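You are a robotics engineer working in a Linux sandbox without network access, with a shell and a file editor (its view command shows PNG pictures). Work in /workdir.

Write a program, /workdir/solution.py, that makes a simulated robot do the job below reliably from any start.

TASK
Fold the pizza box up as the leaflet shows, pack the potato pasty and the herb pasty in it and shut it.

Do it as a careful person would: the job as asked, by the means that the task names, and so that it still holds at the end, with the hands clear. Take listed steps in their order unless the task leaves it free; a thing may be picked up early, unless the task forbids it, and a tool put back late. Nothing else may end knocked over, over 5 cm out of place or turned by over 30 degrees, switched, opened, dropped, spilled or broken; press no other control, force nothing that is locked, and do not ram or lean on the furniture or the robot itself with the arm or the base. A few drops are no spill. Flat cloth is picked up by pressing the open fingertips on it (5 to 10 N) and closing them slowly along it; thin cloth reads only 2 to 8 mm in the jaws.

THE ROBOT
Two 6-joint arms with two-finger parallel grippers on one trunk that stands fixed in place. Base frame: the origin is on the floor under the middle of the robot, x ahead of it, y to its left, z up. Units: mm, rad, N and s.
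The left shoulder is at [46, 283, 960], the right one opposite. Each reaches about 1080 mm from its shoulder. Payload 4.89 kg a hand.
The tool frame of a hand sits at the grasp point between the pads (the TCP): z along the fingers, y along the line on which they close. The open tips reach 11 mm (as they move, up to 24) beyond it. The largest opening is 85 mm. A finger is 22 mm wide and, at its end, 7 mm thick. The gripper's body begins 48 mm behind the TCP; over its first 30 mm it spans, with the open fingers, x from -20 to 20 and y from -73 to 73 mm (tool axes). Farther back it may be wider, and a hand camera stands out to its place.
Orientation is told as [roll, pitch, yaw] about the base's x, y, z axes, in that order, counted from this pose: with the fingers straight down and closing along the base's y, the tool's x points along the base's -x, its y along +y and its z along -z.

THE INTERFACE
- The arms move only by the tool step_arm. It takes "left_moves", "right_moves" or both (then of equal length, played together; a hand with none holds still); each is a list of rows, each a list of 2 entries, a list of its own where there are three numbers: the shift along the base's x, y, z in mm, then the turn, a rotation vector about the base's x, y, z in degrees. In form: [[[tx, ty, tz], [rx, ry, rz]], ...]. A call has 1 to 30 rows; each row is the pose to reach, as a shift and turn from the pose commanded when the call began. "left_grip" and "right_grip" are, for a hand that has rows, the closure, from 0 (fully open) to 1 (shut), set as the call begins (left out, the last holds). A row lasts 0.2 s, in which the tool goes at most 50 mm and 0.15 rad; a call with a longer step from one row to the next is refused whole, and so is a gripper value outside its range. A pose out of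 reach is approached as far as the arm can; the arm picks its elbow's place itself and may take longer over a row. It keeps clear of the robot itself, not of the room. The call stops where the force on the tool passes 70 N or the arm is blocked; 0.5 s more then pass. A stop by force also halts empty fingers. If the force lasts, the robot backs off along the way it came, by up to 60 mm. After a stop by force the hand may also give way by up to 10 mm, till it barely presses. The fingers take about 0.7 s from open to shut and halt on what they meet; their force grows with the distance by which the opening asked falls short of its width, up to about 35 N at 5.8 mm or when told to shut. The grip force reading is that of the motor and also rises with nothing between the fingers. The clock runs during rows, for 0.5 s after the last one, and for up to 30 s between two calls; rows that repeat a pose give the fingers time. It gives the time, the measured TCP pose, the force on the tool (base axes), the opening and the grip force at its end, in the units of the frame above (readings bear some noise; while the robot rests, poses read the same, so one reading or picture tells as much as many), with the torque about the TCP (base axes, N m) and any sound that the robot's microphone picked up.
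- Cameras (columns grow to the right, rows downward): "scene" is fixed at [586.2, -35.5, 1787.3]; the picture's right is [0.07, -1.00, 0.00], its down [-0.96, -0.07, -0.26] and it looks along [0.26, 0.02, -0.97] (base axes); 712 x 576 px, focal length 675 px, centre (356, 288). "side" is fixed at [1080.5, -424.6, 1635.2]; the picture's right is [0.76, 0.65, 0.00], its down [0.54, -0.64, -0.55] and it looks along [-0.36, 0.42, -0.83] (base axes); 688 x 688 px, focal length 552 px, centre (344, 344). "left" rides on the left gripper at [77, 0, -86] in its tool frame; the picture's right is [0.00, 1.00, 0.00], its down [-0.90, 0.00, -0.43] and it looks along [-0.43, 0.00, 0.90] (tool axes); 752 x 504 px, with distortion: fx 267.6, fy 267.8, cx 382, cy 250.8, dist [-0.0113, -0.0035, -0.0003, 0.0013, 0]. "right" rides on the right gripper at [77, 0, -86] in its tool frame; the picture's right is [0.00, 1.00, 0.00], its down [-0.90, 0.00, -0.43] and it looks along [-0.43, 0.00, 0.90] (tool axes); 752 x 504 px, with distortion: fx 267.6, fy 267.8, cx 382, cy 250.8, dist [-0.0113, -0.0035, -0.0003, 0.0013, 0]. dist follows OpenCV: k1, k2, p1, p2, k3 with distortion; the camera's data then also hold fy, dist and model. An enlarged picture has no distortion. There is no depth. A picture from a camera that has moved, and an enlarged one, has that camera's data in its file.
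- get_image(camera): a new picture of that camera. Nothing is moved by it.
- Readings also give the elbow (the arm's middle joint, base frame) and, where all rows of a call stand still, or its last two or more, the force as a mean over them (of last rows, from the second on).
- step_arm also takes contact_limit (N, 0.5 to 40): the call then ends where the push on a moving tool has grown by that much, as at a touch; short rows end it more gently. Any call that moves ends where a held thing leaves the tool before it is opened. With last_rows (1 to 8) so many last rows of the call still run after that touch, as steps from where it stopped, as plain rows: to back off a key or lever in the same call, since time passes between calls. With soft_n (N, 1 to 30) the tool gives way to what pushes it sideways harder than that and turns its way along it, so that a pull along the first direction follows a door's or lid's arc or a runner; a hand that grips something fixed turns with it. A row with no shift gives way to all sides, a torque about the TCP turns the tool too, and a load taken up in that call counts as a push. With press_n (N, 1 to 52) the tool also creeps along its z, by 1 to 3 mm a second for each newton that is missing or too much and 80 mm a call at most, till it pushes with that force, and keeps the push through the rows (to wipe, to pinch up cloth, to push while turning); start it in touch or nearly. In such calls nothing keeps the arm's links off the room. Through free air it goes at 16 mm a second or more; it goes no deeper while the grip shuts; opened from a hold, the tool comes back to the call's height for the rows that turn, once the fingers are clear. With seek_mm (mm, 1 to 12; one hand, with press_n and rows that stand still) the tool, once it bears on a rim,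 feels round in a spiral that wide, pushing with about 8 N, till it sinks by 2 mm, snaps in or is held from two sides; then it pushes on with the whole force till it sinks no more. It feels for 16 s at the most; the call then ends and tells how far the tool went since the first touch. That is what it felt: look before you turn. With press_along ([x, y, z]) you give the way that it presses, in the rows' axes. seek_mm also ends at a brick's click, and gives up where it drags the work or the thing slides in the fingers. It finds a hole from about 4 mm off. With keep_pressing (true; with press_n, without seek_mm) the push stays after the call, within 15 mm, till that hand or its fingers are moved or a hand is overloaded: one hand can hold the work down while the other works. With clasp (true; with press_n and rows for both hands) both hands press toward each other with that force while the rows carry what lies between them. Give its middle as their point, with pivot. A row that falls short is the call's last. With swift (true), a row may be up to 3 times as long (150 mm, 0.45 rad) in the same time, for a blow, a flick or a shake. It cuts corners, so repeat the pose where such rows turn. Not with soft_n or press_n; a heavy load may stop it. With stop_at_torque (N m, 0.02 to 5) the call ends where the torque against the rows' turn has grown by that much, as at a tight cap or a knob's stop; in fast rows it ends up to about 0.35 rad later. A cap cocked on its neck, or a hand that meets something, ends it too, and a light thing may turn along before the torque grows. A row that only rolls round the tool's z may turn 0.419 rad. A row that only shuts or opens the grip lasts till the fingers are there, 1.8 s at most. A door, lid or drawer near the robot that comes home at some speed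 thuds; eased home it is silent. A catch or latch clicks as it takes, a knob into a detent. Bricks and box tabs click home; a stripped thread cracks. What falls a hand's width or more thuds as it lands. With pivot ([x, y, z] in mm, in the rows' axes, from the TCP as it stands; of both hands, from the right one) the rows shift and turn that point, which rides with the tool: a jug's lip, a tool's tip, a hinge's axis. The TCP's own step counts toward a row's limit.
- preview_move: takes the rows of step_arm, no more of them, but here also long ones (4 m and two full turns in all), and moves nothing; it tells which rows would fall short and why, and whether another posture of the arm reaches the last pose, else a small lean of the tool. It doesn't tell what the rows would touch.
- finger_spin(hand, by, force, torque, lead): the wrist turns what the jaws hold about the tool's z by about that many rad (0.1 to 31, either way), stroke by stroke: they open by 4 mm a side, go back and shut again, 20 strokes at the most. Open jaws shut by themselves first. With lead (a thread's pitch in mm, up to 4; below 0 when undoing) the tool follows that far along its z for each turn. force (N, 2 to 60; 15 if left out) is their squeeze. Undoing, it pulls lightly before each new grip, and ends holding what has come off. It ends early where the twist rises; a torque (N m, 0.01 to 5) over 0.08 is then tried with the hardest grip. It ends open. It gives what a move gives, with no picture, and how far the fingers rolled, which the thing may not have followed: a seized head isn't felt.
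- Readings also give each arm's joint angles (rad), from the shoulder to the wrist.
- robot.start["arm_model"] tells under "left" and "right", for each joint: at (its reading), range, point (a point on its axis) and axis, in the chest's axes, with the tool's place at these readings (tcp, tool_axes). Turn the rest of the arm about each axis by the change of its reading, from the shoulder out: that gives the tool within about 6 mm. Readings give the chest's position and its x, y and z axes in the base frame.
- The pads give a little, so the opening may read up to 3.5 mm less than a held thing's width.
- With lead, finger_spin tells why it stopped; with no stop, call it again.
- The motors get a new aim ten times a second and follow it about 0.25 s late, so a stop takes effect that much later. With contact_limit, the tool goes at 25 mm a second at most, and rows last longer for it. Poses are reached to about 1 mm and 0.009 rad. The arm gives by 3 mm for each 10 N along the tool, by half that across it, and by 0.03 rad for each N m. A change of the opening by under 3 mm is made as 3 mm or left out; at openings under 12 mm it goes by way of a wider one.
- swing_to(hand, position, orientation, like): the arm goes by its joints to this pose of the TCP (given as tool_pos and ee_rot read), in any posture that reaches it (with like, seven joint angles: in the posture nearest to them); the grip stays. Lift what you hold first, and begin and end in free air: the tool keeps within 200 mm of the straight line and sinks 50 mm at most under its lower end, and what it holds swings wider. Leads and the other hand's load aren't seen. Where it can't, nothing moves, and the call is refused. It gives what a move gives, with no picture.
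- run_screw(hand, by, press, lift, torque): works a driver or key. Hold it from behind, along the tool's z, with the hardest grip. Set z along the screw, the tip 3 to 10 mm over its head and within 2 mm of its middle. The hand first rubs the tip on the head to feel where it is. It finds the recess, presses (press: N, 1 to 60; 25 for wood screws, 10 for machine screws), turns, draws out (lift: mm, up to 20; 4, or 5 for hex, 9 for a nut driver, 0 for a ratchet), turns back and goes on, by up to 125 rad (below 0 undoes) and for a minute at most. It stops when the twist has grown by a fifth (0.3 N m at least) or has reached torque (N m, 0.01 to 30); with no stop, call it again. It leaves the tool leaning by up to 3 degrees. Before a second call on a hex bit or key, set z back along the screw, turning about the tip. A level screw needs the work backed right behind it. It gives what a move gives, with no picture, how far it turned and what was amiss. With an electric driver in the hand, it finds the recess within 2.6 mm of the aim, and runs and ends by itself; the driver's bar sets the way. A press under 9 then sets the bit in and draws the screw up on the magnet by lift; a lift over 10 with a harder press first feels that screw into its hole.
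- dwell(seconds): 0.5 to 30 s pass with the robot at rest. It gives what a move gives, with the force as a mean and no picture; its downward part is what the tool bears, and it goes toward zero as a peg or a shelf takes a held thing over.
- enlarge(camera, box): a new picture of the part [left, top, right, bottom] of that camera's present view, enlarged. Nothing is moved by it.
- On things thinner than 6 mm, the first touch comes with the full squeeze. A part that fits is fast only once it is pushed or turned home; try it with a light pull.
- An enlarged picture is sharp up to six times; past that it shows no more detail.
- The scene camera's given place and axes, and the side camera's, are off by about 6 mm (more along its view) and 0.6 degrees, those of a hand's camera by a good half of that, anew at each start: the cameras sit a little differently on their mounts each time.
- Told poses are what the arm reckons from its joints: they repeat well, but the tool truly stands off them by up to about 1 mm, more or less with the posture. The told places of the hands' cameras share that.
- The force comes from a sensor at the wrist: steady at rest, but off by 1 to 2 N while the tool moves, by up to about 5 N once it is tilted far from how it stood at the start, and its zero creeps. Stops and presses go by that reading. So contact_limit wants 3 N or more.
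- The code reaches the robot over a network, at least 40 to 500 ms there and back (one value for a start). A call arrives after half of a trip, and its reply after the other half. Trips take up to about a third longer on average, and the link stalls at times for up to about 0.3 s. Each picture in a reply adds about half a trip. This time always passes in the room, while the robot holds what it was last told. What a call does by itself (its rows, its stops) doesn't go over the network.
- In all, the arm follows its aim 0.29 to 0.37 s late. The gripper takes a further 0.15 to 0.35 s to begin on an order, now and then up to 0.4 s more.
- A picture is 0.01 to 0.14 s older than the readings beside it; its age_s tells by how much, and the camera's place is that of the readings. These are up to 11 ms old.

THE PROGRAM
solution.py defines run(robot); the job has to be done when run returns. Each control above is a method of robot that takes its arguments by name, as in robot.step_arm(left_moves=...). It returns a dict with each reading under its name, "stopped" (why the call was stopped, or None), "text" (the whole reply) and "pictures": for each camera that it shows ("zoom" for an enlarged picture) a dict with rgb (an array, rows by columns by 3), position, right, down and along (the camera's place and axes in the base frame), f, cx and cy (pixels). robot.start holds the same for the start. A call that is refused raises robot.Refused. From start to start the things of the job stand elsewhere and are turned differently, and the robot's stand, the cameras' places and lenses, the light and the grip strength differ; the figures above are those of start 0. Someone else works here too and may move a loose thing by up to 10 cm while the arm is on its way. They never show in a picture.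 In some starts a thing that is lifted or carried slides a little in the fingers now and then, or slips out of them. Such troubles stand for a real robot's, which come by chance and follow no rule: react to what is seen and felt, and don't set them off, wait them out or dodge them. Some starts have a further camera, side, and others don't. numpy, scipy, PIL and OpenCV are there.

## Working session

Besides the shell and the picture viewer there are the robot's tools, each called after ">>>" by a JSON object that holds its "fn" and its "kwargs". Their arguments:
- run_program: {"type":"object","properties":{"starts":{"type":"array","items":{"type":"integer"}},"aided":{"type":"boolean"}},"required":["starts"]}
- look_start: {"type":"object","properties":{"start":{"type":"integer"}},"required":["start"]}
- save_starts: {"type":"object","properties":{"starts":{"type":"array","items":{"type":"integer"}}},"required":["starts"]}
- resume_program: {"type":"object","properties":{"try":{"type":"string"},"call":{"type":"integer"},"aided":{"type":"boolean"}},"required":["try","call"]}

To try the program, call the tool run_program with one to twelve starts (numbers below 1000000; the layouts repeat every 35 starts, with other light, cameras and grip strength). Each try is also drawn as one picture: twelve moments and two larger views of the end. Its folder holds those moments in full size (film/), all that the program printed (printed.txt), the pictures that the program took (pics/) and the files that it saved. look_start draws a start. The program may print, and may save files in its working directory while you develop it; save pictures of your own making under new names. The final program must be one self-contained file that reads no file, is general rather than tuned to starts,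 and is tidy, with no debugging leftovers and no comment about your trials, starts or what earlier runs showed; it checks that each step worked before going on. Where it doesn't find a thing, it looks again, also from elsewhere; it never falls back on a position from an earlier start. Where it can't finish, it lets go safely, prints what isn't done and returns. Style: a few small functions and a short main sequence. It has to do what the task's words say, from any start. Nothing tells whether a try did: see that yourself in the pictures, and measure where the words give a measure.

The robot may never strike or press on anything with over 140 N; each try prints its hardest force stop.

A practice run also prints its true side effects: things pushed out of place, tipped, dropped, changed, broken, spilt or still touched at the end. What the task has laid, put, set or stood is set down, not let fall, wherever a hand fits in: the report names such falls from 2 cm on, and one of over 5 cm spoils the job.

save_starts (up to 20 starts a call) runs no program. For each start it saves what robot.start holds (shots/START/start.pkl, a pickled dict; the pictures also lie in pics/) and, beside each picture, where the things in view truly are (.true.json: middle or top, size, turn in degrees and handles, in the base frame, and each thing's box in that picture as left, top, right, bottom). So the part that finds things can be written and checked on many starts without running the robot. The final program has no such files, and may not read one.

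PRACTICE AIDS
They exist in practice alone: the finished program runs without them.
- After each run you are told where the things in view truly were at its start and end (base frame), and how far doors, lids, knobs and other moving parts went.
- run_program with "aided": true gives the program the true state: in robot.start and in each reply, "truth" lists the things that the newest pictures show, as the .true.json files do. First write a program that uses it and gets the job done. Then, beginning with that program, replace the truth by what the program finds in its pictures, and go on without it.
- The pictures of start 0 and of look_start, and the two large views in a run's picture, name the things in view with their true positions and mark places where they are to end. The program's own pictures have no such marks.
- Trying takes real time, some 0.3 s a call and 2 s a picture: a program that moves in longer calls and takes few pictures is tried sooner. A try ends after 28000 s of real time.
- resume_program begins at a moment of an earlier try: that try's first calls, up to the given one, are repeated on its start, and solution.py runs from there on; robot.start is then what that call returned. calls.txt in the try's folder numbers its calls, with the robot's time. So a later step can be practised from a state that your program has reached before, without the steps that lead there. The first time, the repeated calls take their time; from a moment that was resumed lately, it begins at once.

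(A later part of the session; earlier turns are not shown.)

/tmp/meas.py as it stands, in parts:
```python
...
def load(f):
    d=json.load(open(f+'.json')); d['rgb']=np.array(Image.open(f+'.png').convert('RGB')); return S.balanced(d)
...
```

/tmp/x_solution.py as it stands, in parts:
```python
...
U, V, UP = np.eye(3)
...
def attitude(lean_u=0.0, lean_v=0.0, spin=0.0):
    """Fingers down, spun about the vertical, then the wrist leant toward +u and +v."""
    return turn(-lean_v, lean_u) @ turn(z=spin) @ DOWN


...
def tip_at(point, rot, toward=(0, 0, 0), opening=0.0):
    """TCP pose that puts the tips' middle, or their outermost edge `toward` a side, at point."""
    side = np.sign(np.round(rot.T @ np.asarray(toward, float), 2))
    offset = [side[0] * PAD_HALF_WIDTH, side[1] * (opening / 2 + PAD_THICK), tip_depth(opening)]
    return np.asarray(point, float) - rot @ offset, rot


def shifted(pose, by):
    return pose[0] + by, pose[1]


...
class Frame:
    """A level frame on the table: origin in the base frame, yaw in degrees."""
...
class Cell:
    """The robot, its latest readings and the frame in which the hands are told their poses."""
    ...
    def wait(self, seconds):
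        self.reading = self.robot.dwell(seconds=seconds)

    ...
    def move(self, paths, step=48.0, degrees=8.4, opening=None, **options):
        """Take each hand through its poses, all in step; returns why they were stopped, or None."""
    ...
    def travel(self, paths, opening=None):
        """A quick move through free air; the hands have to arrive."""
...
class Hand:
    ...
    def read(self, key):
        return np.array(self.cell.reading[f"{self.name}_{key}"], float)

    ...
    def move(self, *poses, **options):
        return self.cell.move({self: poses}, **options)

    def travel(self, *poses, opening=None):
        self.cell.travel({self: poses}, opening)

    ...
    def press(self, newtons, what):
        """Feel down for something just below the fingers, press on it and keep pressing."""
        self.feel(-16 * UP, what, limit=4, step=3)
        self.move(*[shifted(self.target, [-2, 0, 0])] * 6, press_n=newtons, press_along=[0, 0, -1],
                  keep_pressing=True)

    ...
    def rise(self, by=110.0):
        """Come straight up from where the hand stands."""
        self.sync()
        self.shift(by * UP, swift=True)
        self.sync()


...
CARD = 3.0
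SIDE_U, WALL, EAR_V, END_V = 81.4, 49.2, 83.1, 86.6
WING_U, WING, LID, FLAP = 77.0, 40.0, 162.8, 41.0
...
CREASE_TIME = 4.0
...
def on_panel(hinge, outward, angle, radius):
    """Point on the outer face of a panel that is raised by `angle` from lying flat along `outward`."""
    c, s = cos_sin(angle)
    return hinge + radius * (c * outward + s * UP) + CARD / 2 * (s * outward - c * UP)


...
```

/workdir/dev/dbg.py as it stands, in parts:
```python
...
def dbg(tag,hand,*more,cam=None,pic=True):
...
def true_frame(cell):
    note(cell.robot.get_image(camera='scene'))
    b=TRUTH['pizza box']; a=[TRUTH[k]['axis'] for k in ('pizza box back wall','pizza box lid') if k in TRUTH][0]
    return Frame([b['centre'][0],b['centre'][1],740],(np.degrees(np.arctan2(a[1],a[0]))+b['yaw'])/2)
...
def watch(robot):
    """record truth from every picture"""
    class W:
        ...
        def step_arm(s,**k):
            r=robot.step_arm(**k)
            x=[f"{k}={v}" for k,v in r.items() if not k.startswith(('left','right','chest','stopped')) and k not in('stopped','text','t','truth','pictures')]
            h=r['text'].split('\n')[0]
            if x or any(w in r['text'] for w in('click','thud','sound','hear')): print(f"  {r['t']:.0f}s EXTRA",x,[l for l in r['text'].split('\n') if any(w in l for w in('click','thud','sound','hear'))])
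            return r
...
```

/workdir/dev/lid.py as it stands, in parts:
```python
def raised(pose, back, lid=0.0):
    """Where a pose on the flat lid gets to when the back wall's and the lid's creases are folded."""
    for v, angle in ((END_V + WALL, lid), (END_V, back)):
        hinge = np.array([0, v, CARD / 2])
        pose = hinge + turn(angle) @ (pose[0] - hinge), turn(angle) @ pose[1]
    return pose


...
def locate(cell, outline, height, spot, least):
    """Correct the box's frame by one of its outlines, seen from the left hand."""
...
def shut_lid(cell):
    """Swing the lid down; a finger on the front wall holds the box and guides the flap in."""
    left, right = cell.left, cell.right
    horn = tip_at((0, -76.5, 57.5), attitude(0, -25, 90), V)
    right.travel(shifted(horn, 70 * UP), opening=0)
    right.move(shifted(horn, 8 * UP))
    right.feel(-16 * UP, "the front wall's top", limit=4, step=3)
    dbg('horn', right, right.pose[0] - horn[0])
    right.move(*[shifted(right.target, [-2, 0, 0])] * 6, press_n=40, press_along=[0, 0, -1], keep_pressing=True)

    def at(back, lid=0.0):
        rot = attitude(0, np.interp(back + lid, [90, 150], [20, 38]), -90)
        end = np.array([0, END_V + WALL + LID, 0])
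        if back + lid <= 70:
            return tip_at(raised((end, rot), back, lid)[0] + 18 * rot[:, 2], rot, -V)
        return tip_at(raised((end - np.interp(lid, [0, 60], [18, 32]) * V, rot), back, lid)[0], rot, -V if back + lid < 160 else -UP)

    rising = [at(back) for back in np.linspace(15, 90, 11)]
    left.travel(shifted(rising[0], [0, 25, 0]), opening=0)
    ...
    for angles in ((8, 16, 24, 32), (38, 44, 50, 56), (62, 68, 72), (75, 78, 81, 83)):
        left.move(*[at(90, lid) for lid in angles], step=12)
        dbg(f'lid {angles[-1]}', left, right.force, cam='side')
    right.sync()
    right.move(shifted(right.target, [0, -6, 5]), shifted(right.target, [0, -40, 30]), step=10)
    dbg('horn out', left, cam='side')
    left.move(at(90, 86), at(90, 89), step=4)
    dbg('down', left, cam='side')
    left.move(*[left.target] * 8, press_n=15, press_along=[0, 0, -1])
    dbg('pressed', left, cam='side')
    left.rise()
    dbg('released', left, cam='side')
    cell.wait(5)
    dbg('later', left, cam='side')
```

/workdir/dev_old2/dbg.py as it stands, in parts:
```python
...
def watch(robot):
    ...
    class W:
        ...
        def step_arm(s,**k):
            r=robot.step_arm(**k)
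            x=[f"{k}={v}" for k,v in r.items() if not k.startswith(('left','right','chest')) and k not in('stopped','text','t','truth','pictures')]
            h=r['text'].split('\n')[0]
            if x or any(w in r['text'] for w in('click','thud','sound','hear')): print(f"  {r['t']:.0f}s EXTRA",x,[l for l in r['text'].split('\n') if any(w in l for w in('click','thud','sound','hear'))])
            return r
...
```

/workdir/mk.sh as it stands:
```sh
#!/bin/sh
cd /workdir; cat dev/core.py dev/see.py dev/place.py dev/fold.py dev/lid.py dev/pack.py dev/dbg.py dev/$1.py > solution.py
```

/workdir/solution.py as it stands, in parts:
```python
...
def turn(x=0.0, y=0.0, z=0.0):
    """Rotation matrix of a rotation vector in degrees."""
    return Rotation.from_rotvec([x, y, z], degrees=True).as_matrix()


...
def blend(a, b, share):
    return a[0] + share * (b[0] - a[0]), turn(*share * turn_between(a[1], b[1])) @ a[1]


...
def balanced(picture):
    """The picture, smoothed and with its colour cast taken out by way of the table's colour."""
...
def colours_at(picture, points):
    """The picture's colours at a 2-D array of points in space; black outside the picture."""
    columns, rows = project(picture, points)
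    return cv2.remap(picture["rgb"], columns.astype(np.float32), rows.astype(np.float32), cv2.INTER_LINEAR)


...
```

```bash
cd /workdir
tail -3 runs/030_start0/calls.txt; cat > dev/t7.py <<'E'
def main(robot):
    global PREC; PREC=1
    cell=Cell(watch(robot)); cell.frame=Frame([635.4,99,740],0.4); cell.edge=579.6
    cell.left.mount_error=np.array([2.7,.8,3.2,.3,.1,0])
    shut_lid(cell)
E
./mk.sh t7; python3 - <<'E'
p='/workdir/dev/dbg.py'; s=open(p).read()
s=s.replace("""if not k.startswith(('left','right','chest')) and""","""if not k.startswith(('left','right','chest','stopped')) and""")
open(p,'w').write(s)
E
./mk.sh t7
```

```text
204 356.2 s step_arm
205 357.6 s step_arm
206 357.7 s get_image
```

>>> {"fn": "resume_program", "kwargs": {"try": "030_start0", "call": 205, "aided": true}}

```text
start 0: the program ran to its end; ended at 393 s after 26 calls; force stops 0; side effects: pastybox flap is still touched; picture: runs/031_start0/film.png
truly, at the start (base frame, mm): pizza box middle [786.0, 38.0, 741.0], turned 4.0 degrees; potato pasty middle [869.0, -239.0, 763.0], turned -105.0 degrees; pizza box inside top [786.0, 40.0, 743.0], turned 4.0 degrees; herb pasty middle [963.0, -274.0, 763.0], turned -114.0 degrees; pizza box left lid wing middle [673.0, 251.0, 741.0], turned to 0.0 degrees (shut 90.0, open 0.0); pizza box left back ear middle [672.0, 140.0, 741.0], turned to 0.0 degrees (shut 90.0, open 0.0); pizza box lid middle [769.0, 255.0, 741.0], turned to 0.0 degrees (shut 90.0, open 0.0); pizza box back wall middle [778.0, 149.0, 741.0], turned to -0.0 degrees (shut 90.0, open 0.0); pizza box left side middle [680.0, 30.0, 741.0], turned to 0.0 degrees (shut 90.0, open 0.0); pizza box lid flap middle [762.0, 356.0, 741.0], turned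 to 0.0 degrees (shut 90.0, open 0.0); pizza box left front ear middle [689.0, -82.0, 741.0], turned to -0.0 degrees (shut 90.0, open 0.0); pizza box inner wall middle [799.0, -128.0, 741.0], turned to 0.0 degrees (shut 90.0, open 0.0); pizza box right lid wing middle [865.0, 265.0, 741.0], turned to 0.0 degrees (shut 90.0, open 0.0)
truly, at the end (base frame, mm): pizza box middle [635.0, 117.0, 741.0], turned 0.0 degrees; potato pasty middle [869.0, -239.0, 763.0], turned -105.0 degrees; pizza box inside top [635.0, 119.0, 743.0], turned 0.0 degrees; herb pasty middle [963.0, -274.0, 763.0], turned -114.0 degrees; pizza box lid flap middle [635.0, 59.0, 893.0], turned to -3.0 degrees (shut 90.0, open 0.0); pizza box wall top middle [636.0, 34.0, 790.0], turned to 93.3 degrees (shut 90.0, open 0.0); pizza box front wall middle [636.0, 31.0, 766.0], turned to 89.4 degrees (shut 90.0, open 0.0); pizza box inner wall middle [636.0, 38.0, 766.0], turned to 85.9 degrees (shut 90.0, open 0.0); pizza box right front ear middle [688.0, 34.0, 766.0], turned to 89.6 degrees (shut 90.0, open 0.0); pizza box lid middle [635.0, 142.0, 835.0], turned to 63.5 degrees (shut 90.0, open 0.0); pizza box right lid wing middle [712.0, 130.0, 821.0], turned to 89.6 degrees (shut 90.0, open 0.0); pizza box left lid wing middle [558.0, 129.0, 821.0], turned to 89.4 degrees (shut 90.0, open 0.0); pizza box left side middle [554.0, 117.0, 766.0], turned to 90.0 degrees (shut 90.0, open 0.0); pizza box right side middle [717.0, 118.0, 766.0], turned to 90.2 degrees (shut 90.0, open 0.0); pizza box back wall middle [635.0, 207.0, 766.0], turned to 82.7 degrees (shut 90.0, open 0.0); cooling board middle [916.0, -257.0, 746.0], turned -110.0 degrees
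truly, parts that move: pizza box left lid wing turns from 90 (shut) to 0 (open) degrees: 0 at the start, 0 to 154.7 on the way, 89.4 at the end; pizza box left back ear turns from 90 (shut) to 0 (open) degrees: 0 at the start, 0 to 92 on the way, 89.1 at the end; pizza box lid turns from 90 (shut) to 0 (open) degrees: 0 at the start, -1 to 92.2 on the way, 63.5 at the end; pizza box back wall turns from 90 (shut) to 0 (open) degrees: -0 at the start, -0.3 to 90.6 on the way, 82.7 at the end; pizza box left side turns from 90 (shut) to 0 (open) degrees: 0 at the start, 0 to 91.7 on the way, 90 at the end; pizza box lid flap turns from 90 (shut) to 0 (open) degrees: 0 at the start, -27.3 to 110.2 on the way, -3 at the end; pizza box left front ear turns from 90 (shut) to 0 (open) degrees: -0 at the start, -0 to 89.6 on the way, 89.6 at the end; pizza box inner wall turns from 90 (shut) to 0 (open) degrees: 0 at the start, 0 to 110.5 on the way, 85.9 at the end
363s horn: e=[0.3 0.1 0. ] F=[1.4 0.1 0.6] w=0.0 box [1 0 1] 0 Ls=90.0 Rs=90.2 Rfe=89.6 Lbe=91.8 Rbe=89.9 F=89.4 T=93.3 I=85.8 B=28.1 Lw=90.1 flap=63.0 [ 0.3  0.1 -1.1]
370s upright: e=[-1.6 -0.7  1.6] F=[-0.7  0.3  0.8] w=0.0 box [1 0 2] 0 Ls=90.0 Rs=90.2 Rfe=89.7 Lbe=91.8 F=89.6 T=93.3 I=85.8 B=84.9 lid=6.6 Lw=90.1 Rw=90.3 flap=63.0 [-2.8 -1.4 39.2]
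372s lid 32: e=[-1.3  0.2  1.6] F=[-0.7 -0.5  1.7] w=0.0 box [1 0 2] 0 Ls=90.0 Rs=90.2 Rfe=89.7 Lbe=91.8 F=89.6 T=93.3 I=85.8 B=90.5 lid=30.3 Lw=90.1 Rw=90.3 flap=63.0 [-2.7 -1.3 39.5]
375s lid 56: e=[-1.1  0.   2.3] F=[-1.8 -0.7  2.3] w=0.0 box [1 0 2] 0 Ls=90.0 Rs=90.2 Rfe=89.7 Lbe=91.8 F=89.5 T=93.3 I=85.8 B=90.5 lid=54.4 Lw=90.1 Rw=90.3 flap=63.0 [-2.5 -1.4 39.4]
377s lid 72: e=[1.2 7.6 8.8] F=[-1.4 19.4 16.8] w=0.0 box [1 0 1] 0 Ls=90.0 Rs=90.2 Rfe=89.6 Lbe=92.0 F=89.4 T=93.3 I=85.8 B=90.6 lid=65.7 Lw=90.1 Rw=90.3 flap=54.3 [ -5.  -16.1  36.8]
379s lid 83: e=[-0.2 -0.3  1.6] F=[-1.6 -0.9  2.3] w=0.0 box [ 0 19  1] 0 Ls=90.0 Rs=90.2 Rfe=89.6 Rbe=89.5 F=89.4 T=93.3 I=85.9 B=87.8 lid=85.2 Lw=89.4 Rw=89.6 flap=5.0 [ 0.7 -0.5 -0.4]
381s horn out: e=[-0.1 -0.4  1.6] F=[-1.3 -1.3  1.6] w=0.0 box [ 0 19  1] 0 Ls=90.0 Rs=90.2 Rfe=89.6 Rbe=89.5 F=89.4 T=93.3 I=85.9 B=88.0 lid=85.0 Lw=89.4 Rw=89.6 flap=15.8
383s down: e=[-0.1 -0.4  1.9] F=[-0.9 -1.8  2.5] w=0.0 box [ 0 19  1] 0 Ls=90.0 Rs=90.2 Rfe=89.6 Rbe=89.5 F=89.4 T=93.3 I=85.9 B=89.0 lid=89.1 Lw=89.4 Rw=89.6 flap=15.7
385s pressed: e=[-0.4  0.5 -3.8] F=[-3.  -1.5 11.8] w=0.0 box [ 0 19  1] 0 Ls=90.0 Rs=90.2 Rfe=89.6 Rbe=89.5 F=89.4 T=93.3 I=85.9 B=87.9 lid=92.2 Lw=89.4 Rw=89.6 flap=-27.3
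387s released: e=[0. 0. 0.] F=[-1.3 -1.7  1. ] w=0.0 box [ 0 18  1] 0 Ls=90.0 Rs=90.2 Rfe=89.6 Lbe=89.1 F=89.4 T=93.3 I=85.9 B=82.7 lid=63.6 Lw=89.4 Rw=89.6 flap=-3.9
393s later: e=[ 0.2 -0.  -0.3] F=[-1.3 -1.5  0.6] w=0.0 box [ 0 18  1] 0 Ls=90.0 Rs=90.2 Rfe=89.6 Lbe=89.1 F=89.4 T=93.3 I=85.9 B=82.7 lid=63.5 Lw=89.4 Rw=89.6 flap=-3.0
```

```bash
cd /workdir; ls runs/031_start0/pics/*.png | tr '\n' ' '; python3 - <<'E'
from PIL import Image
import glob
fs=sorted(glob.glob('/workdir/runs/031_start0/pics/*side.png'))
W=Image.new('RGB',(1600,800))
for i,f in enumerate(fs[:8]):
    W.paste(Image.open(f).crop((250,230,480,460)).resize((400,400),Image.LANCZOS),(400*(i%4),400*(i//4)))
W.save('/workdir/pics/m.png')
E
```

```text
runs/031_start0/pics/251_right.png runs/031_start0/pics/255_side.png runs/031_start0/pics/258_side.png runs/031_start0/pics/260_side.png runs/031_start0/pics/262_side.png runs/031_start0/pics/264_side.png runs/031_start0/pics/266_side.png runs/031_start0/pics/268_side.png runs/031_start0/pics/270_side.png runs/031_start0/pics/272_side.png runs/031_start0/pics/275_side.png 
```

View /workdir/pics/m.png

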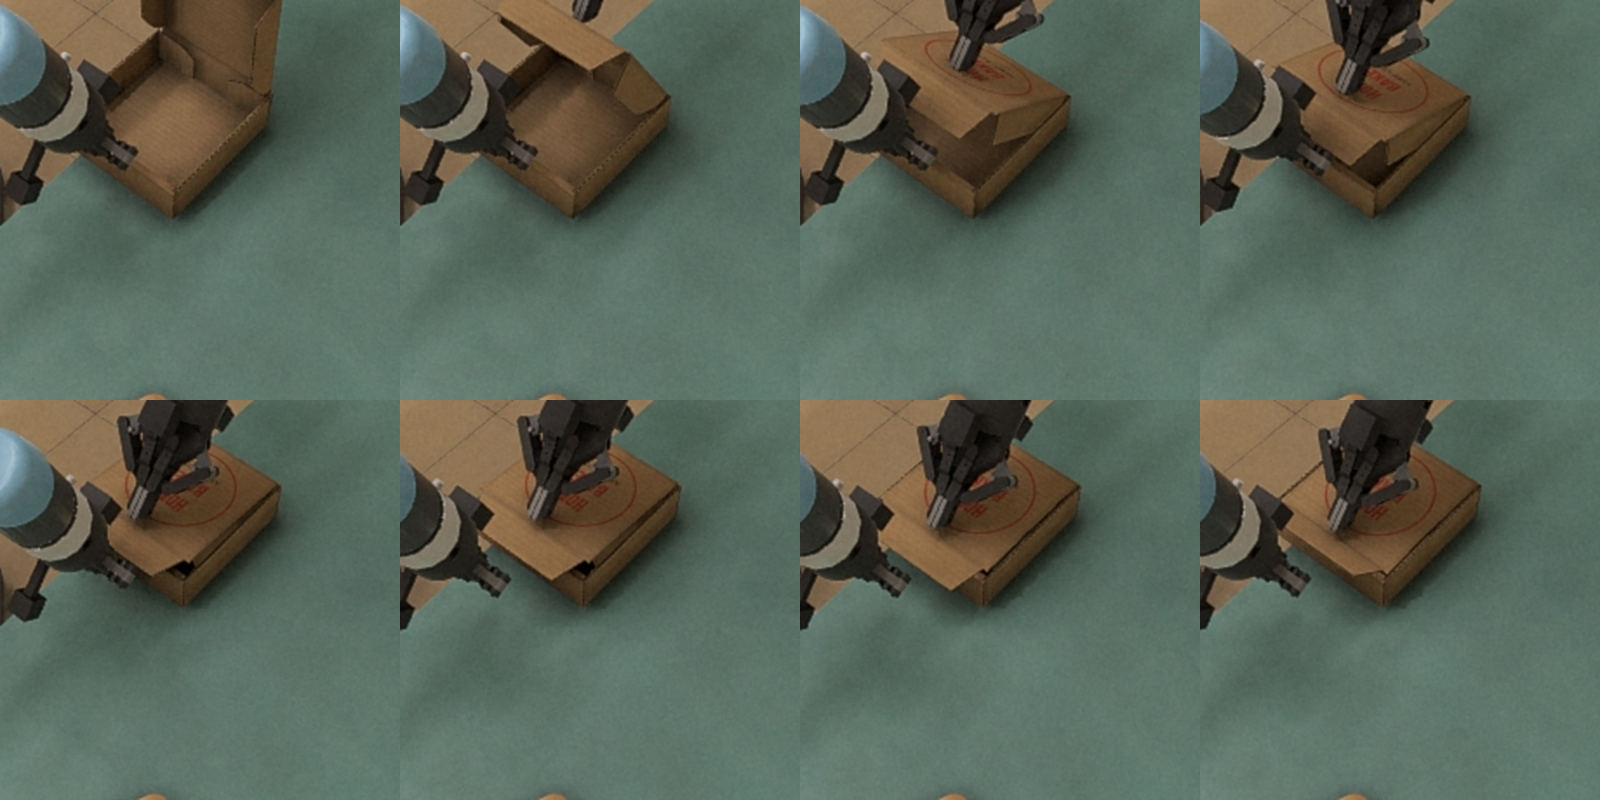

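```bash
cd /workdir
python3 - <<'E'
p='/workdir/dev/lid.py'; s=open(p).read()
s=s.replace("horn = tip_at((0, -76.5, 57.5), attitude(0, -25, 90), V)","horn = tip_at((0, -81.5, 55), attitude(0, -22, 90), V)")
s=s.replace("press_n=40, press_along=[0, 0, -1], keep_pressing=True)\n\n    def at(back","press_n=25, press_along=[0, 0, -1], keep_pressing=True)\n\n    def at(back")
s=s.replace("""    left.move(*[left.target] * 8, press_n=15, press_along=[0, 0, -1])
    dbg('pressed', left, cam='side')
""","""    for n in (6, 15, 30, 45):
        left.move(*[left.target] * 8, press_n=n, press_along=[0, 0, -1])
        dbg('pressed', left, cam='side')
""")
open(p,'w').write(s)
E
cat > dev/t7.py <<'E'
def refold(cell,angle):
    left,right=cell.left,cell.right
    rot = attitude(0, -35, 90)
    descent = [tip_at(raised(((0, 196, 11), rot), back)[0], rot, -UP) for back in np.linspace(45, 0, 7)]
    left.travel(tip_at((0,400,110),attitude(0,0,-90)))
    right.move(*descent, step=20)
    right.press(30, "the lid")
    hinge=np.array([0, END_V + WALL + LID, CARD / 2]); rot=attitude(0,0,-90)
    over=[tip_at(on_panel(hinge,V,a,FLAP-10),rot,-V) for a in np.linspace(98,angle,8)]
    left.move(shifted(over[0],[0,40,60]),shifted(over[0],[0,40,-3]),shifted(over[0],[0,10,0]),*over,step=15)
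    cell.wait(CREASE_TIME); dbg('held',left)
    left.move(*over[::-2], shifted(over[0], 12 * V + 30 * UP), shifted(over[0], 12 * V + 70 * UP))
    left.travel(tip_at((0, 380, 120), attitude(0, 20, -90)))
    right.rise(); dbg('refolded',left,cam='side')
def main(robot):
    global PREC; PREC=1
    cell=Cell(watch(robot)); cell.frame=Frame([635.4,99,740],0.4); cell.edge=579.6
    cell.left.mount_error=np.array([2.7,.8,3.2,.3,.1,0])
    refold(cell,170)
    cell.frame=true_frame(cell)
    shut_lid(cell)
E
./mk.sh t7
```

```text
(no output)
```

>>> {"fn": "resume_program", "kwargs": {"try": "030_start0", "call": 205, "aided": true}}

```text
start 0: the program ran to its end; ended at 423 s after 44 calls; force stops 0; side effects: pastybox lid is still touched; picture: runs/032_start0/film.png
truly, at the start (base frame, mm): pizza box middle [786.0, 38.0, 741.0], turned 4.0 degrees; potato pasty middle [869.0, -239.0, 763.0], turned -105.0 degrees; pizza box inside top [786.0, 40.0, 743.0], turned 4.0 degrees; herb pasty middle [963.0, -274.0, 763.0], turned -114.0 degrees; pizza box left lid wing middle [673.0, 251.0, 741.0], turned to 0.0 degrees (shut 90.0, open 0.0); pizza box left back ear middle [672.0, 140.0, 741.0], turned to 0.0 degrees (shut 90.0, open 0.0); pizza box lid middle [769.0, 255.0, 741.0], turned to 0.0 degrees (shut 90.0, open 0.0); pizza box back wall middle [778.0, 149.0, 741.0], turned to -0.0 degrees (shut 90.0, open 0.0); pizza box left side middle [680.0, 30.0, 741.0], turned to 0.0 degrees (shut 90.0, open 0.0); pizza box lid flap middle [762.0, 356.0, 741.0], turned to 0.0 degrees (shut 90.0, open 0.0); pizza box left front ear middle [689.0, -82.0, 741.0], turned to -0.0 degrees (shut 90.0, open 0.0); pizza box inner wall middle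 [799.0, -128.0, 741.0], turned to 0.0 degrees (shut 90.0, open 0.0); pizza box right lid wing middle [865.0, 265.0, 741.0], turned to 0.0 degrees (shut 90.0, open 0.0)
truly, at the end (base frame, mm): pizza box middle [636.0, 92.0, 741.0], turned 0.0 degrees; potato pasty middle [869.0, -239.0, 763.0], turned -105.0 degrees; herb pasty middle [963.0, -274.0, 763.0], turned -114.0 degrees; pizza box lid flap middle [636.0, 39.0, 863.0], turned to 94.5 degrees (shut 90.0, open 0.0); pizza box wall top middle [636.0, 8.0, 790.0], turned to 93.3 degrees (shut 90.0, open 0.0); pizza box front wall middle [636.0, 5.0, 766.0], turned to 89.4 degrees (shut 90.0, open 0.0); pizza box inner wall middle [636.0, 12.0, 766.0], turned to 85.9 degrees (shut 90.0, open 0.0); pizza box lid middle [636.0, 116.0, 835.0], turned to 63.7 degrees (shut 90.0, open 0.0); pizza box left lid wing middle [559.0, 103.0, 821.0], turned to 90.0 degrees (shut 90.0, open 0.0); pizza box right lid wing middle [713.0, 103.0, 821.0], turned to 90.2 degrees (shut 90.0, open 0.0); pizza box left side middle [555.0, 91.0, 766.0], turned to 90.0 degrees (shut 90.0, open 0.0); pizza box right side middle [717.0, 92.0, 766.0], turned to 90.2 degrees (shut 90.0, open 0.0); pizza box back wall middle [636.0, 181.0, 766.0], turned to 82.8 degrees (shut 90.0, open 0.0); pizza box left back ear middle [582.0, 175.0, 766.0], turned to 89.1 degrees (shut 90.0, open 0.0); pizza box right back ear middle [690.0, 175.0, 766.0], turned to 89.2 degrees (shut 90.0, open 0.0); cooling board middle [916.0, -257.0, 746.0], turned -110.0 degrees
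truly, parts that move: pizza box left lid wing turns from 90 (shut) to 0 (open) degrees: 0 at the start, 0 to 90.1 on the way, 90 at the end; pizza box left back ear turns from 90 (shut) to 0 (open) degrees: 0 at the start, 0 to 91.8 on the way, 89.1 at the end; pizza box lid turns from 90 (shut) to 0 (open) degrees: 0 at the start, -1 to 91.9 on the way, 63.7 at the end; pizza box back wall turns from 90 (shut) to 0 (open) degrees: -0 at the start, -0 to 90.6 on the way, 82.8 at the end; pizza box left side turns from 90 (shut) to 0 (open) degrees: 0 at the start, 0 to 90 on the way, 90 at the end; pizza box lid flap turns from 90 (shut) to 0 (open) degrees: 0 at the start, 0 to 163.6 on the way, 94.5 at the end; pizza box left front ear turns from 90 (shut) to 0 (open) degrees: -0 at the start, -0 to -0 on the way, -0 at the end; pizza box inner wall turns from 90 (shut) to 0 (open) degrees: 0 at the start, 0 to 85.9 on the way, 85.9 at the end
lded: e=[-0.2 -0.6  0.7] F=[-0.9 -1.2  0.7] w=0.0 box [1 0 1] 0 Ls=90.0 Rs=90.2 Lbe=91.8 Rbe=89.9 F=89.4 T=93.3 B=27.9 Lw=90.1 Rw=90.3 flap=95.4
385s horn: e=[0.5 0.  0. ] F=[0.3 0.9 1.1] w=0.0 box [0 0 1] 0 Ls=90.0 Rs=90.2 Lbe=91.8 Rbe=89.9 F=89.4 T=93.3 I=85.8 B=27.9 Lw=90.1 Rw=90.3 flap=95.4 [ 0.5  0.  -1.2]
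392s upright: e=[-1.5 -0.3  2.5] F=[-0.2 -0.5  1.1] w=0.0 box [0 0 2] 0 Ls=90.0 Rs=90.2 Lbe=91.8 Rbe=89.9 F=89.5 T=93.3 I=85.9 B=84.8 lid=6.5 Lw=90.1 Rw=90.3 flap=95.4 [-1.3 -0.3 24.4]
395s lid 32: e=[-1.5  0.5  2.4] F=[-0.6 -0.1  1.4] w=0.0 box [0 0 2] 0 Ls=90.0 Rs=90.2 Rbe=90.1 F=89.5 T=93.3 I=85.9 B=90.5 lid=30.0 Lw=90.1 Rw=90.3 flap=95.4 [-1.1 -1.1 25. ]
398s lid 56: e=[-1.1 -0.1  2.1] F=[-1.6 -0.6  1.9] w=0.0 box [0 0 2] 0 Ls=90.0 Rs=90.2 Rbe=90.1 F=89.5 T=93.3 I=85.9 B=90.5 lid=54.3 Lw=90.1 Rw=90.3 flap=95.3 [-0.8 -0.7 24.7]
400s lid 72: e=[-0.7 -0.7  2.1] F=[-0.9 -0.3  1.4] w=0.0 box [0 0 2] 0 Ls=90.0 Rs=90.2 Rbe=90.1 F=89.5 T=93.3 I=85.9 B=90.5 lid=70.3 Lw=90.1 Rw=90.3 flap=95.3 [-1.4 -0.7 25.1]
402s lid 83: e=[-0.9 -0.6  2. ] F=[-0.7 -1.5  2.4] w=0.0 box [0 0 2] 0 Ls=90.0 Rs=90.2 Rbe=90.1 F=89.5 T=93.3 I=85.9 B=90.5 lid=81.3 Lw=90.1 Rw=90.3 flap=95.8 [-1.1 -0.7 25. ]
404s horn out: e=[-0.9 -0.6  1.5] F=[-1.  -1.   2.3] w=0.0 box [ 0 -7  1] 0 Ls=90.0 Rs=90.2 Rbe=90.1 F=89.4 T=93.3 I=85.9 B=90.3 lid=81.2 Lw=90.1 Rw=90.3 flap=95.6
406s down: e=[-0.8 -0.8  1.4] F=[-1.1 -1.9  2.1] w=0.0 box [ 0 -7  1] 0 Ls=90.0 Rs=90.2 Rbe=90.1 F=89.4 T=93.3 I=85.9 B=90.5 lid=87.4 Lw=90.1 Rw=90.3 flap=95.3
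408s pressed: e=[-0.8 -0.7 -4.4] F=[-0.3 -1.7  2. ] w=0.0 box [ 0 -7  1] 0 Ls=90.0 Rs=90.2 Rbe=90.1 F=89.4 T=93.3 I=85.9 B=90.5 lid=90.1 Lw=90.1 Rw=90.3 flap=95.2
411s pressed: e=[-0.7 -0.4 -8.8] F=[-4.  -1.4 15.6] w=0.0 box [ 0 -7  1] 0 Ls=90.0 Rs=90.2 Rbe=90.1 F=89.4 T=93.3 I=85.9 B=90.5 lid=91.9 Lw=90.1 Rw=90.3 flap=95.3
414s pressed: e=[-0.7 -0.3 -9.1] F=[-7.2 -2.  29.6] w=0.0 box [ 0 -7  1] 0 Ls=90.0 Rs=90.2 Rbe=90.1 F=89.4 T=93.3 I=85.9 B=90.5 lid=91.9 Lw=90.1 Rw=90.3 flap=95.8
416s pressed: e=[-0.4 -0.3 -9.6] F=[-11.1  -2.1  43.8] w=0.0 box [ 0 -7  1] 0 Ls=90.0 Rs=90.2 Rbe=90.1 F=89.4 T=93.3 I=85.9 B=90.6 lid=91.9 Lw=90.1 Rw=90.3 flap=96.5
418s released: e=[0. 0. 0.] F=[-1.2 -1.3  0.6] w=0.0 box [ 0 -7  2] 0 Ls=90.0 Rs=90.2 Rbe=89.2 F=89.4 T=93.3 I=85.9 B=82.8 lid=63.7 Lw=90.1 Rw=90.3 flap=94.5
423s later: e=[-0.  -0.3  0.2] F=[-1.3 -1.3  0.6] w=0.0 box [ 0 -7  1] 0 Ls=90.0 Rs=90.2 Rbe=89.2 F=89.4 T=93.3 I=85.9 B=82.8 lid=63.7 Lw=90.0 Rw=90.2 flap=94.5
```

```bash
cd /workdir
python3 - <<'E'
import pickle,numpy as np,importlib.util,cv2,json
sp=importlib.util.spec_from_file_location('solution','/workdir/solution.py'); S=importlib.util.module_from_spec(sp); sp.loader.exec_module(S)
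rows=[]
for i in range(20):
    st=pickle.load(open(f'/workdir/shots/{i}/start.pkl','rb'))
    T={x['name']:x for c in st['pictures'] for x in json.load(open(f'/workdir/shots/{i}/pics/000_{c}.true.json'))['things']}
    c=(np.array(T['potato pasty']['centre'])+T['herb pasty']['centre'])/2
    g=np.stack(np.broadcast_arrays(c[0]-np.arange(-150,150)[:,None]*1.0,c[1]-np.arange(-150,150)*1.0,765.),-1)
    rows.append(np.vstack([S.colours_at(S.balanced(st['pictures'][k]),g)[::1] for k in('scene','right')]))
    if i==0: print([k for k in T if 'box' not in k])
im=np.vstack([np.hstack(rows[k*10:k*10+10]) for k in range(2)])
cv2.imwrite('/workdir/pics/m.png',cv2.resize(np.clip(im,0,255).astype(np.uint8),None,fx=.6,fy=.6,interpolation=cv2.INTER_AREA)[...,::-1])
E
```

```text
['potato pasty', 'herb pasty']
```

View /workdir/pics/m.png

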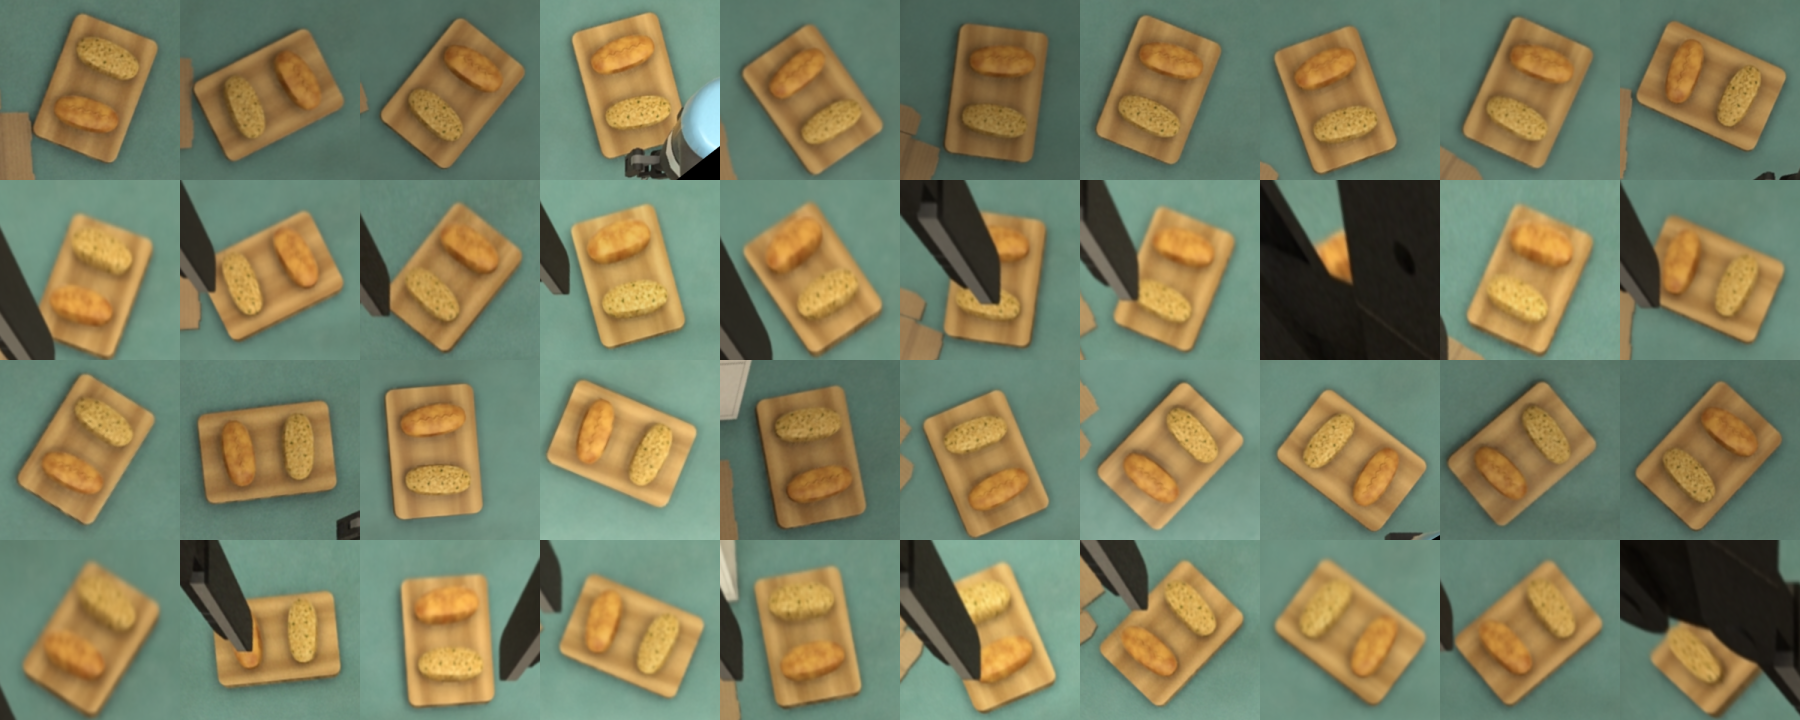

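```bash
cd /workdir; python3 - <<'E'
import pickle,numpy as np,importlib.util,cv2,json
sp=importlib.util.spec_from_file_location('solution','/workdir/solution.py'); S=importlib.util.module_from_spec(sp); sp.loader.exec_module(S)
rows=[]
for i in range(20):
    st=pickle.load(open(f'/workdir/shots/{i}/start.pkl','rb'))
    T={x['name']:x for c in st['pictures'] for x in json.load(open(f'/workdir/shots/{i}/pics/000_{c}.true.json'))['things']}
    P,H=np.array(T['potato pasty']['centre']),np.array(T['herb pasty']['centre']); c=(P+H)/2
    out=[]
    for k in('scene','right'):
        p=S.balanced(st['pictures'][k]); s=''
        for q in(P,H,c-[0,0,11],np.array(T['pizza box']['centre'])):
            g=np.stack(np.broadcast_arrays(q[0]+np.arange(-12,12)[:,None]*1.0,q[1]+np.arange(-12,12)*1.0,q[2]),-1)
            m=S.colours_at(p,g).reshape(-1,3).mean(0)+5
            s+=f" {np.log(m[0]/m[1]):.2f}/{np.log(m[1]/m[2]):.2f}"
        out.append(s)
    if i<20: print(i,' |'.join(out))
    g=np.stack(np.broadcast_arrays(c[0]-np.arange(-150,150)[:,None]*1.0,c[1]-np.arange(-150,150)*1.0,765.),-1)
    f=lambda v:np.log((v[...,1]+5)/(v[...,2]+5))
    rows.append(np.vstack([f(S.colours_at(S.balanced(st['pictures'][k]),g)) for k in('scene','right')]))
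im=np.vstack([np.hstack(rows[k*10:k*10+10]) for k in range(2)])
cv2.imwrite('/workdir/pics/m.png',cv2.resize(np.clip((im-.3)*400,0,255).astype(np.uint8),None,fx=.6,fy=.6,interpolation=cv2.INTER_AREA))
E
```

```text
0  0.35/0.70 0.23/0.64 0.29/0.54 0.22/0.38 | 0.35/0.77 0.23/0.67 0.26/0.53 0.20/0.39
1  0.38/0.74 0.24/0.64 0.26/0.49 0.22/0.39 | 0.36/0.78 0.24/0.67 0.27/0.52 0.22/0.38
2  0.37/0.70 0.23/0.63 0.26/0.49 0.23/0.38 | 0.36/0.78 0.24/0.67 0.26/0.52 0.21/0.38
3  0.34/0.68 0.21/0.62 0.24/0.53 0.19/0.39 | 0.29/0.74 0.16/0.61 0.23/0.57 0.17/0.39
4  0.37/0.78 0.24/0.67 0.27/0.50 0.22/0.39 | 0.37/0.77 0.22/0.63 0.25/0.59 0.21/0.39
5  0.36/0.74 0.22/0.63 0.26/0.49 0.22/0.39 | 0.31/0.66 0.14/0.33 0.10/0.25 0.21/0.39
6  0.35/0.75 0.23/0.66 0.27/0.52 0.21/0.38 | 0.35/0.79 0.22/0.66 0.25/0.53 0.19/0.40
7  0.34/0.77 0.23/0.68 0.29/0.54 0.22/0.37 | 0.34/0.70 0.08/0.22 0.11/0.24 0.20/0.39
8  0.36/0.74 0.22/0.63 0.25/0.50 0.21/0.38 | 0.33/0.79 0.19/0.65 0.25/0.55 0.19/0.39
9  0.36/0.75 0.22/0.63 0.25/0.50 0.22/0.38 | 0.36/0.79 0.22/0.65 0.26/0.53 0.20/0.39
10  0.34/0.69 0.22/0.63 0.25/0.49 0.22/0.38 | 0.37/0.78 0.24/0.66 0.28/0.60 0.21/0.39
11  0.37/0.77 0.23/0.65 0.26/0.51 0.21/0.38 | 0.06/0.19 0.21/0.68 0.24/0.54 0.19/0.40
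12  0.33/0.70 0.22/0.62 0.26/0.49 0.21/0.37 | 0.35/0.76 0.22/0.63 0.25/0.52 0.19/0.38
13  0.32/0.66 0.20/0.58 0.25/0.52 0.19/0.39 | 0.34/0.78 0.20/0.64 0.23/0.52 0.19/0.39
14  0.37/0.78 0.24/0.67 0.28/0.52 0.23/0.39 | 0.33/0.76 0.20/0.66 0.26/0.57 0.19/0.39
15  0.36/0.79 0.23/0.65 0.24/0.50 0.20/0.39 | 0.28/0.73 0.16/0.62 0.25/0.57 0.18/0.39
16  0.34/0.74 0.22/0.64 0.24/0.46 0.20/0.38 | 0.36/0.77 0.22/0.64 0.24/0.53 0.20/0.40
17  0.37/0.78 0.23/0.65 0.23/0.48 0.21/0.39 | 0.32/0.77 0.19/0.63 0.25/0.54 0.19/0.40
18  0.37/0.75 0.22/0.64 0.24/0.45 0.22/0.39 | 0.37/0.78 0.23/0.64 0.25/0.51 0.21/0.39
19  0.38/0.76 0.24/0.66 0.27/0.50 0.23/0.38 | 0.09/0.19 0.24/0.68 0.23/0.46 0.00/0.00
```

View /workdir/pics/m.png

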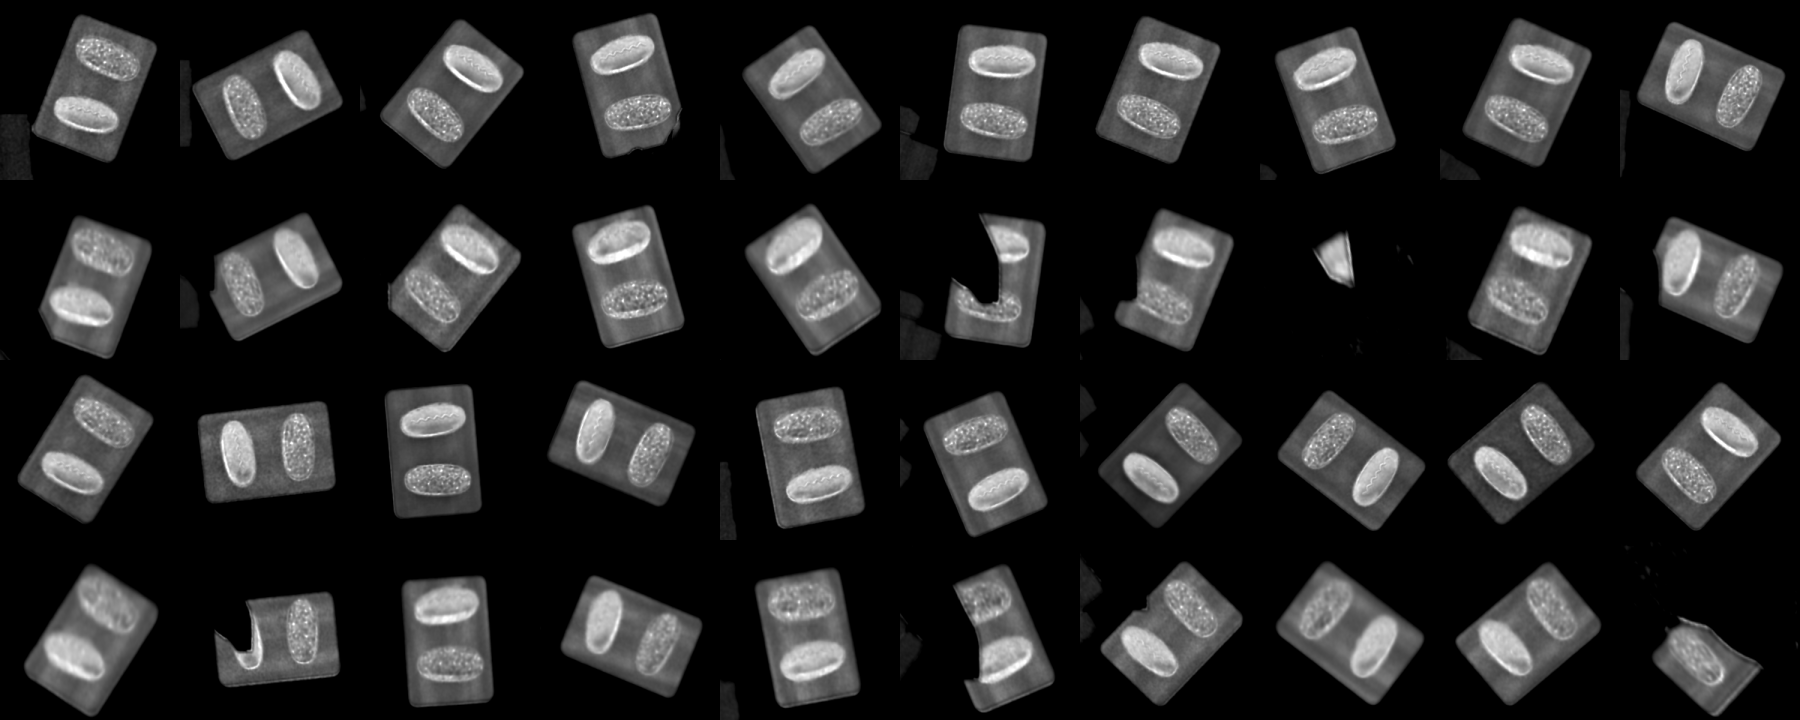

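```bash
cd /workdir; cat > /tmp/r.py <<'E'
import sys,json,pickle,numpy as np,importlib.util
sys.path.insert(0,'/workdir/dev'); import mock as M
sp=importlib.util.spec_from_file_location('solution','/workdir/solution.py'); S=importlib.util.module_from_spec(sp); sp.loader.exec_module(S)
a=M.Arm('right'); print(a.P.round(0),a.t.round(0), a.A.round(2))
t,R,P,A=a.fk(a.q0)
print([np.linalg.norm(np.cross(P[i+1]-P[i],A[i])).round(1) for i in(1,2)], (P[4]-P[0])@A[1], (P[5]-t)@A[5],(P[4]-t)@A[5], np.linalg.norm(np.cross(P[5]-P[3],A[3])))
def ok(p,Q):
    a.q=a.q0.copy(); 
    for k in np.linspace(0,1,5)[1:]:
        e=a.ik(*S.blend((t,R),(p,Q),k))
    return e<.5 and a.q[2]>0.22
for i in range(20):
    T={x['name']:x for c in('scene','right') for x in json.load(open(f'/workdir/shots/{i}/pics/000_{c}.true.json'))['things']}
    for n in('potato pasty','herb pasty'):
        c=np.array(T[n]['centre']); yaw=(T[n]['yaw']+90)%180-90; r=np.hypot(c[0]-60,c[1]+420)
        if r<890: continue
        ang=np.degrees(np.arctan2(c[1]+420,c[0]-60)); res={}
        for l1max in(0,25,35,45):
            res[l1max]=None
            for l2 in range(0,40,2):
                if any(ok(*S.tip_at([c[0],c[1],754],S.turn(z=yaw)@S.turn(s2*l2)@S.turn(y=s1*l1max)@S.DOWN,-S.UP,52)) for s1 in(1,-1) for s2 in(1,-1)): res[l1max]=l2; break
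        print(i,n[:4],f"r{r:.0f} rel{(yaw-ang+90)%180-90:.0f}",res,flush=True)
E
python3 /tmp/r.py
```

```text
[[  60. -420.  960.]
 [  78. -283.  960.]
 [  68. -414. 1385.]
 [ 443. -464. 1280.]
 [ 460. -338. 1280.]
 [ 559. -352. 1180.]] [ 559. -352. 1038.] [[ 0.   0.   1. ]
 [ 0.1  1.   0. ]
 [ 0.1  1.   0. ]
 [-0.1 -1.   0. ]
 [-1.   0.1 -0. ]
 [ 0.  -0.  -1. ]]
[np.float64(425.0), np.float64(392.0)] 134.01165259272491 -142.00003236999643 -241.9721058774003 141.3917121795851
0 herb r915 rel57 {0: 0, 25: 0, 35: 0, 45: 0}
4 pota r966 rel-69 {0: 20, 25: 2, 35: 2, 45: 2}
5 pota r895 rel75 {0: 0, 25: 0, 35: 0, 45: 0}
6 pota r898 rel62 {0: 0, 25: 0, 35: 0, 45: 0}
7 pota r980 rel-79 {0: 22, 25: 22, 35: 24, 45: 30}
8 pota r943 rel63 {0: 14, 25: 0, 35: 0, 45: 0}
10 pota r969 rel47 {0: 24, 25: 0, 35: 0, 45: 0}
10 herb r1039 rel42 {0: None, 25: 32, 35: 24, 45: 2}
14 herb r901 rel86 {0: 0, 25: 0, 35: 0, 45: 0}
15 herb r927 rel85 {0: 2, 25: 2, 35: 2, 45: 2}
```

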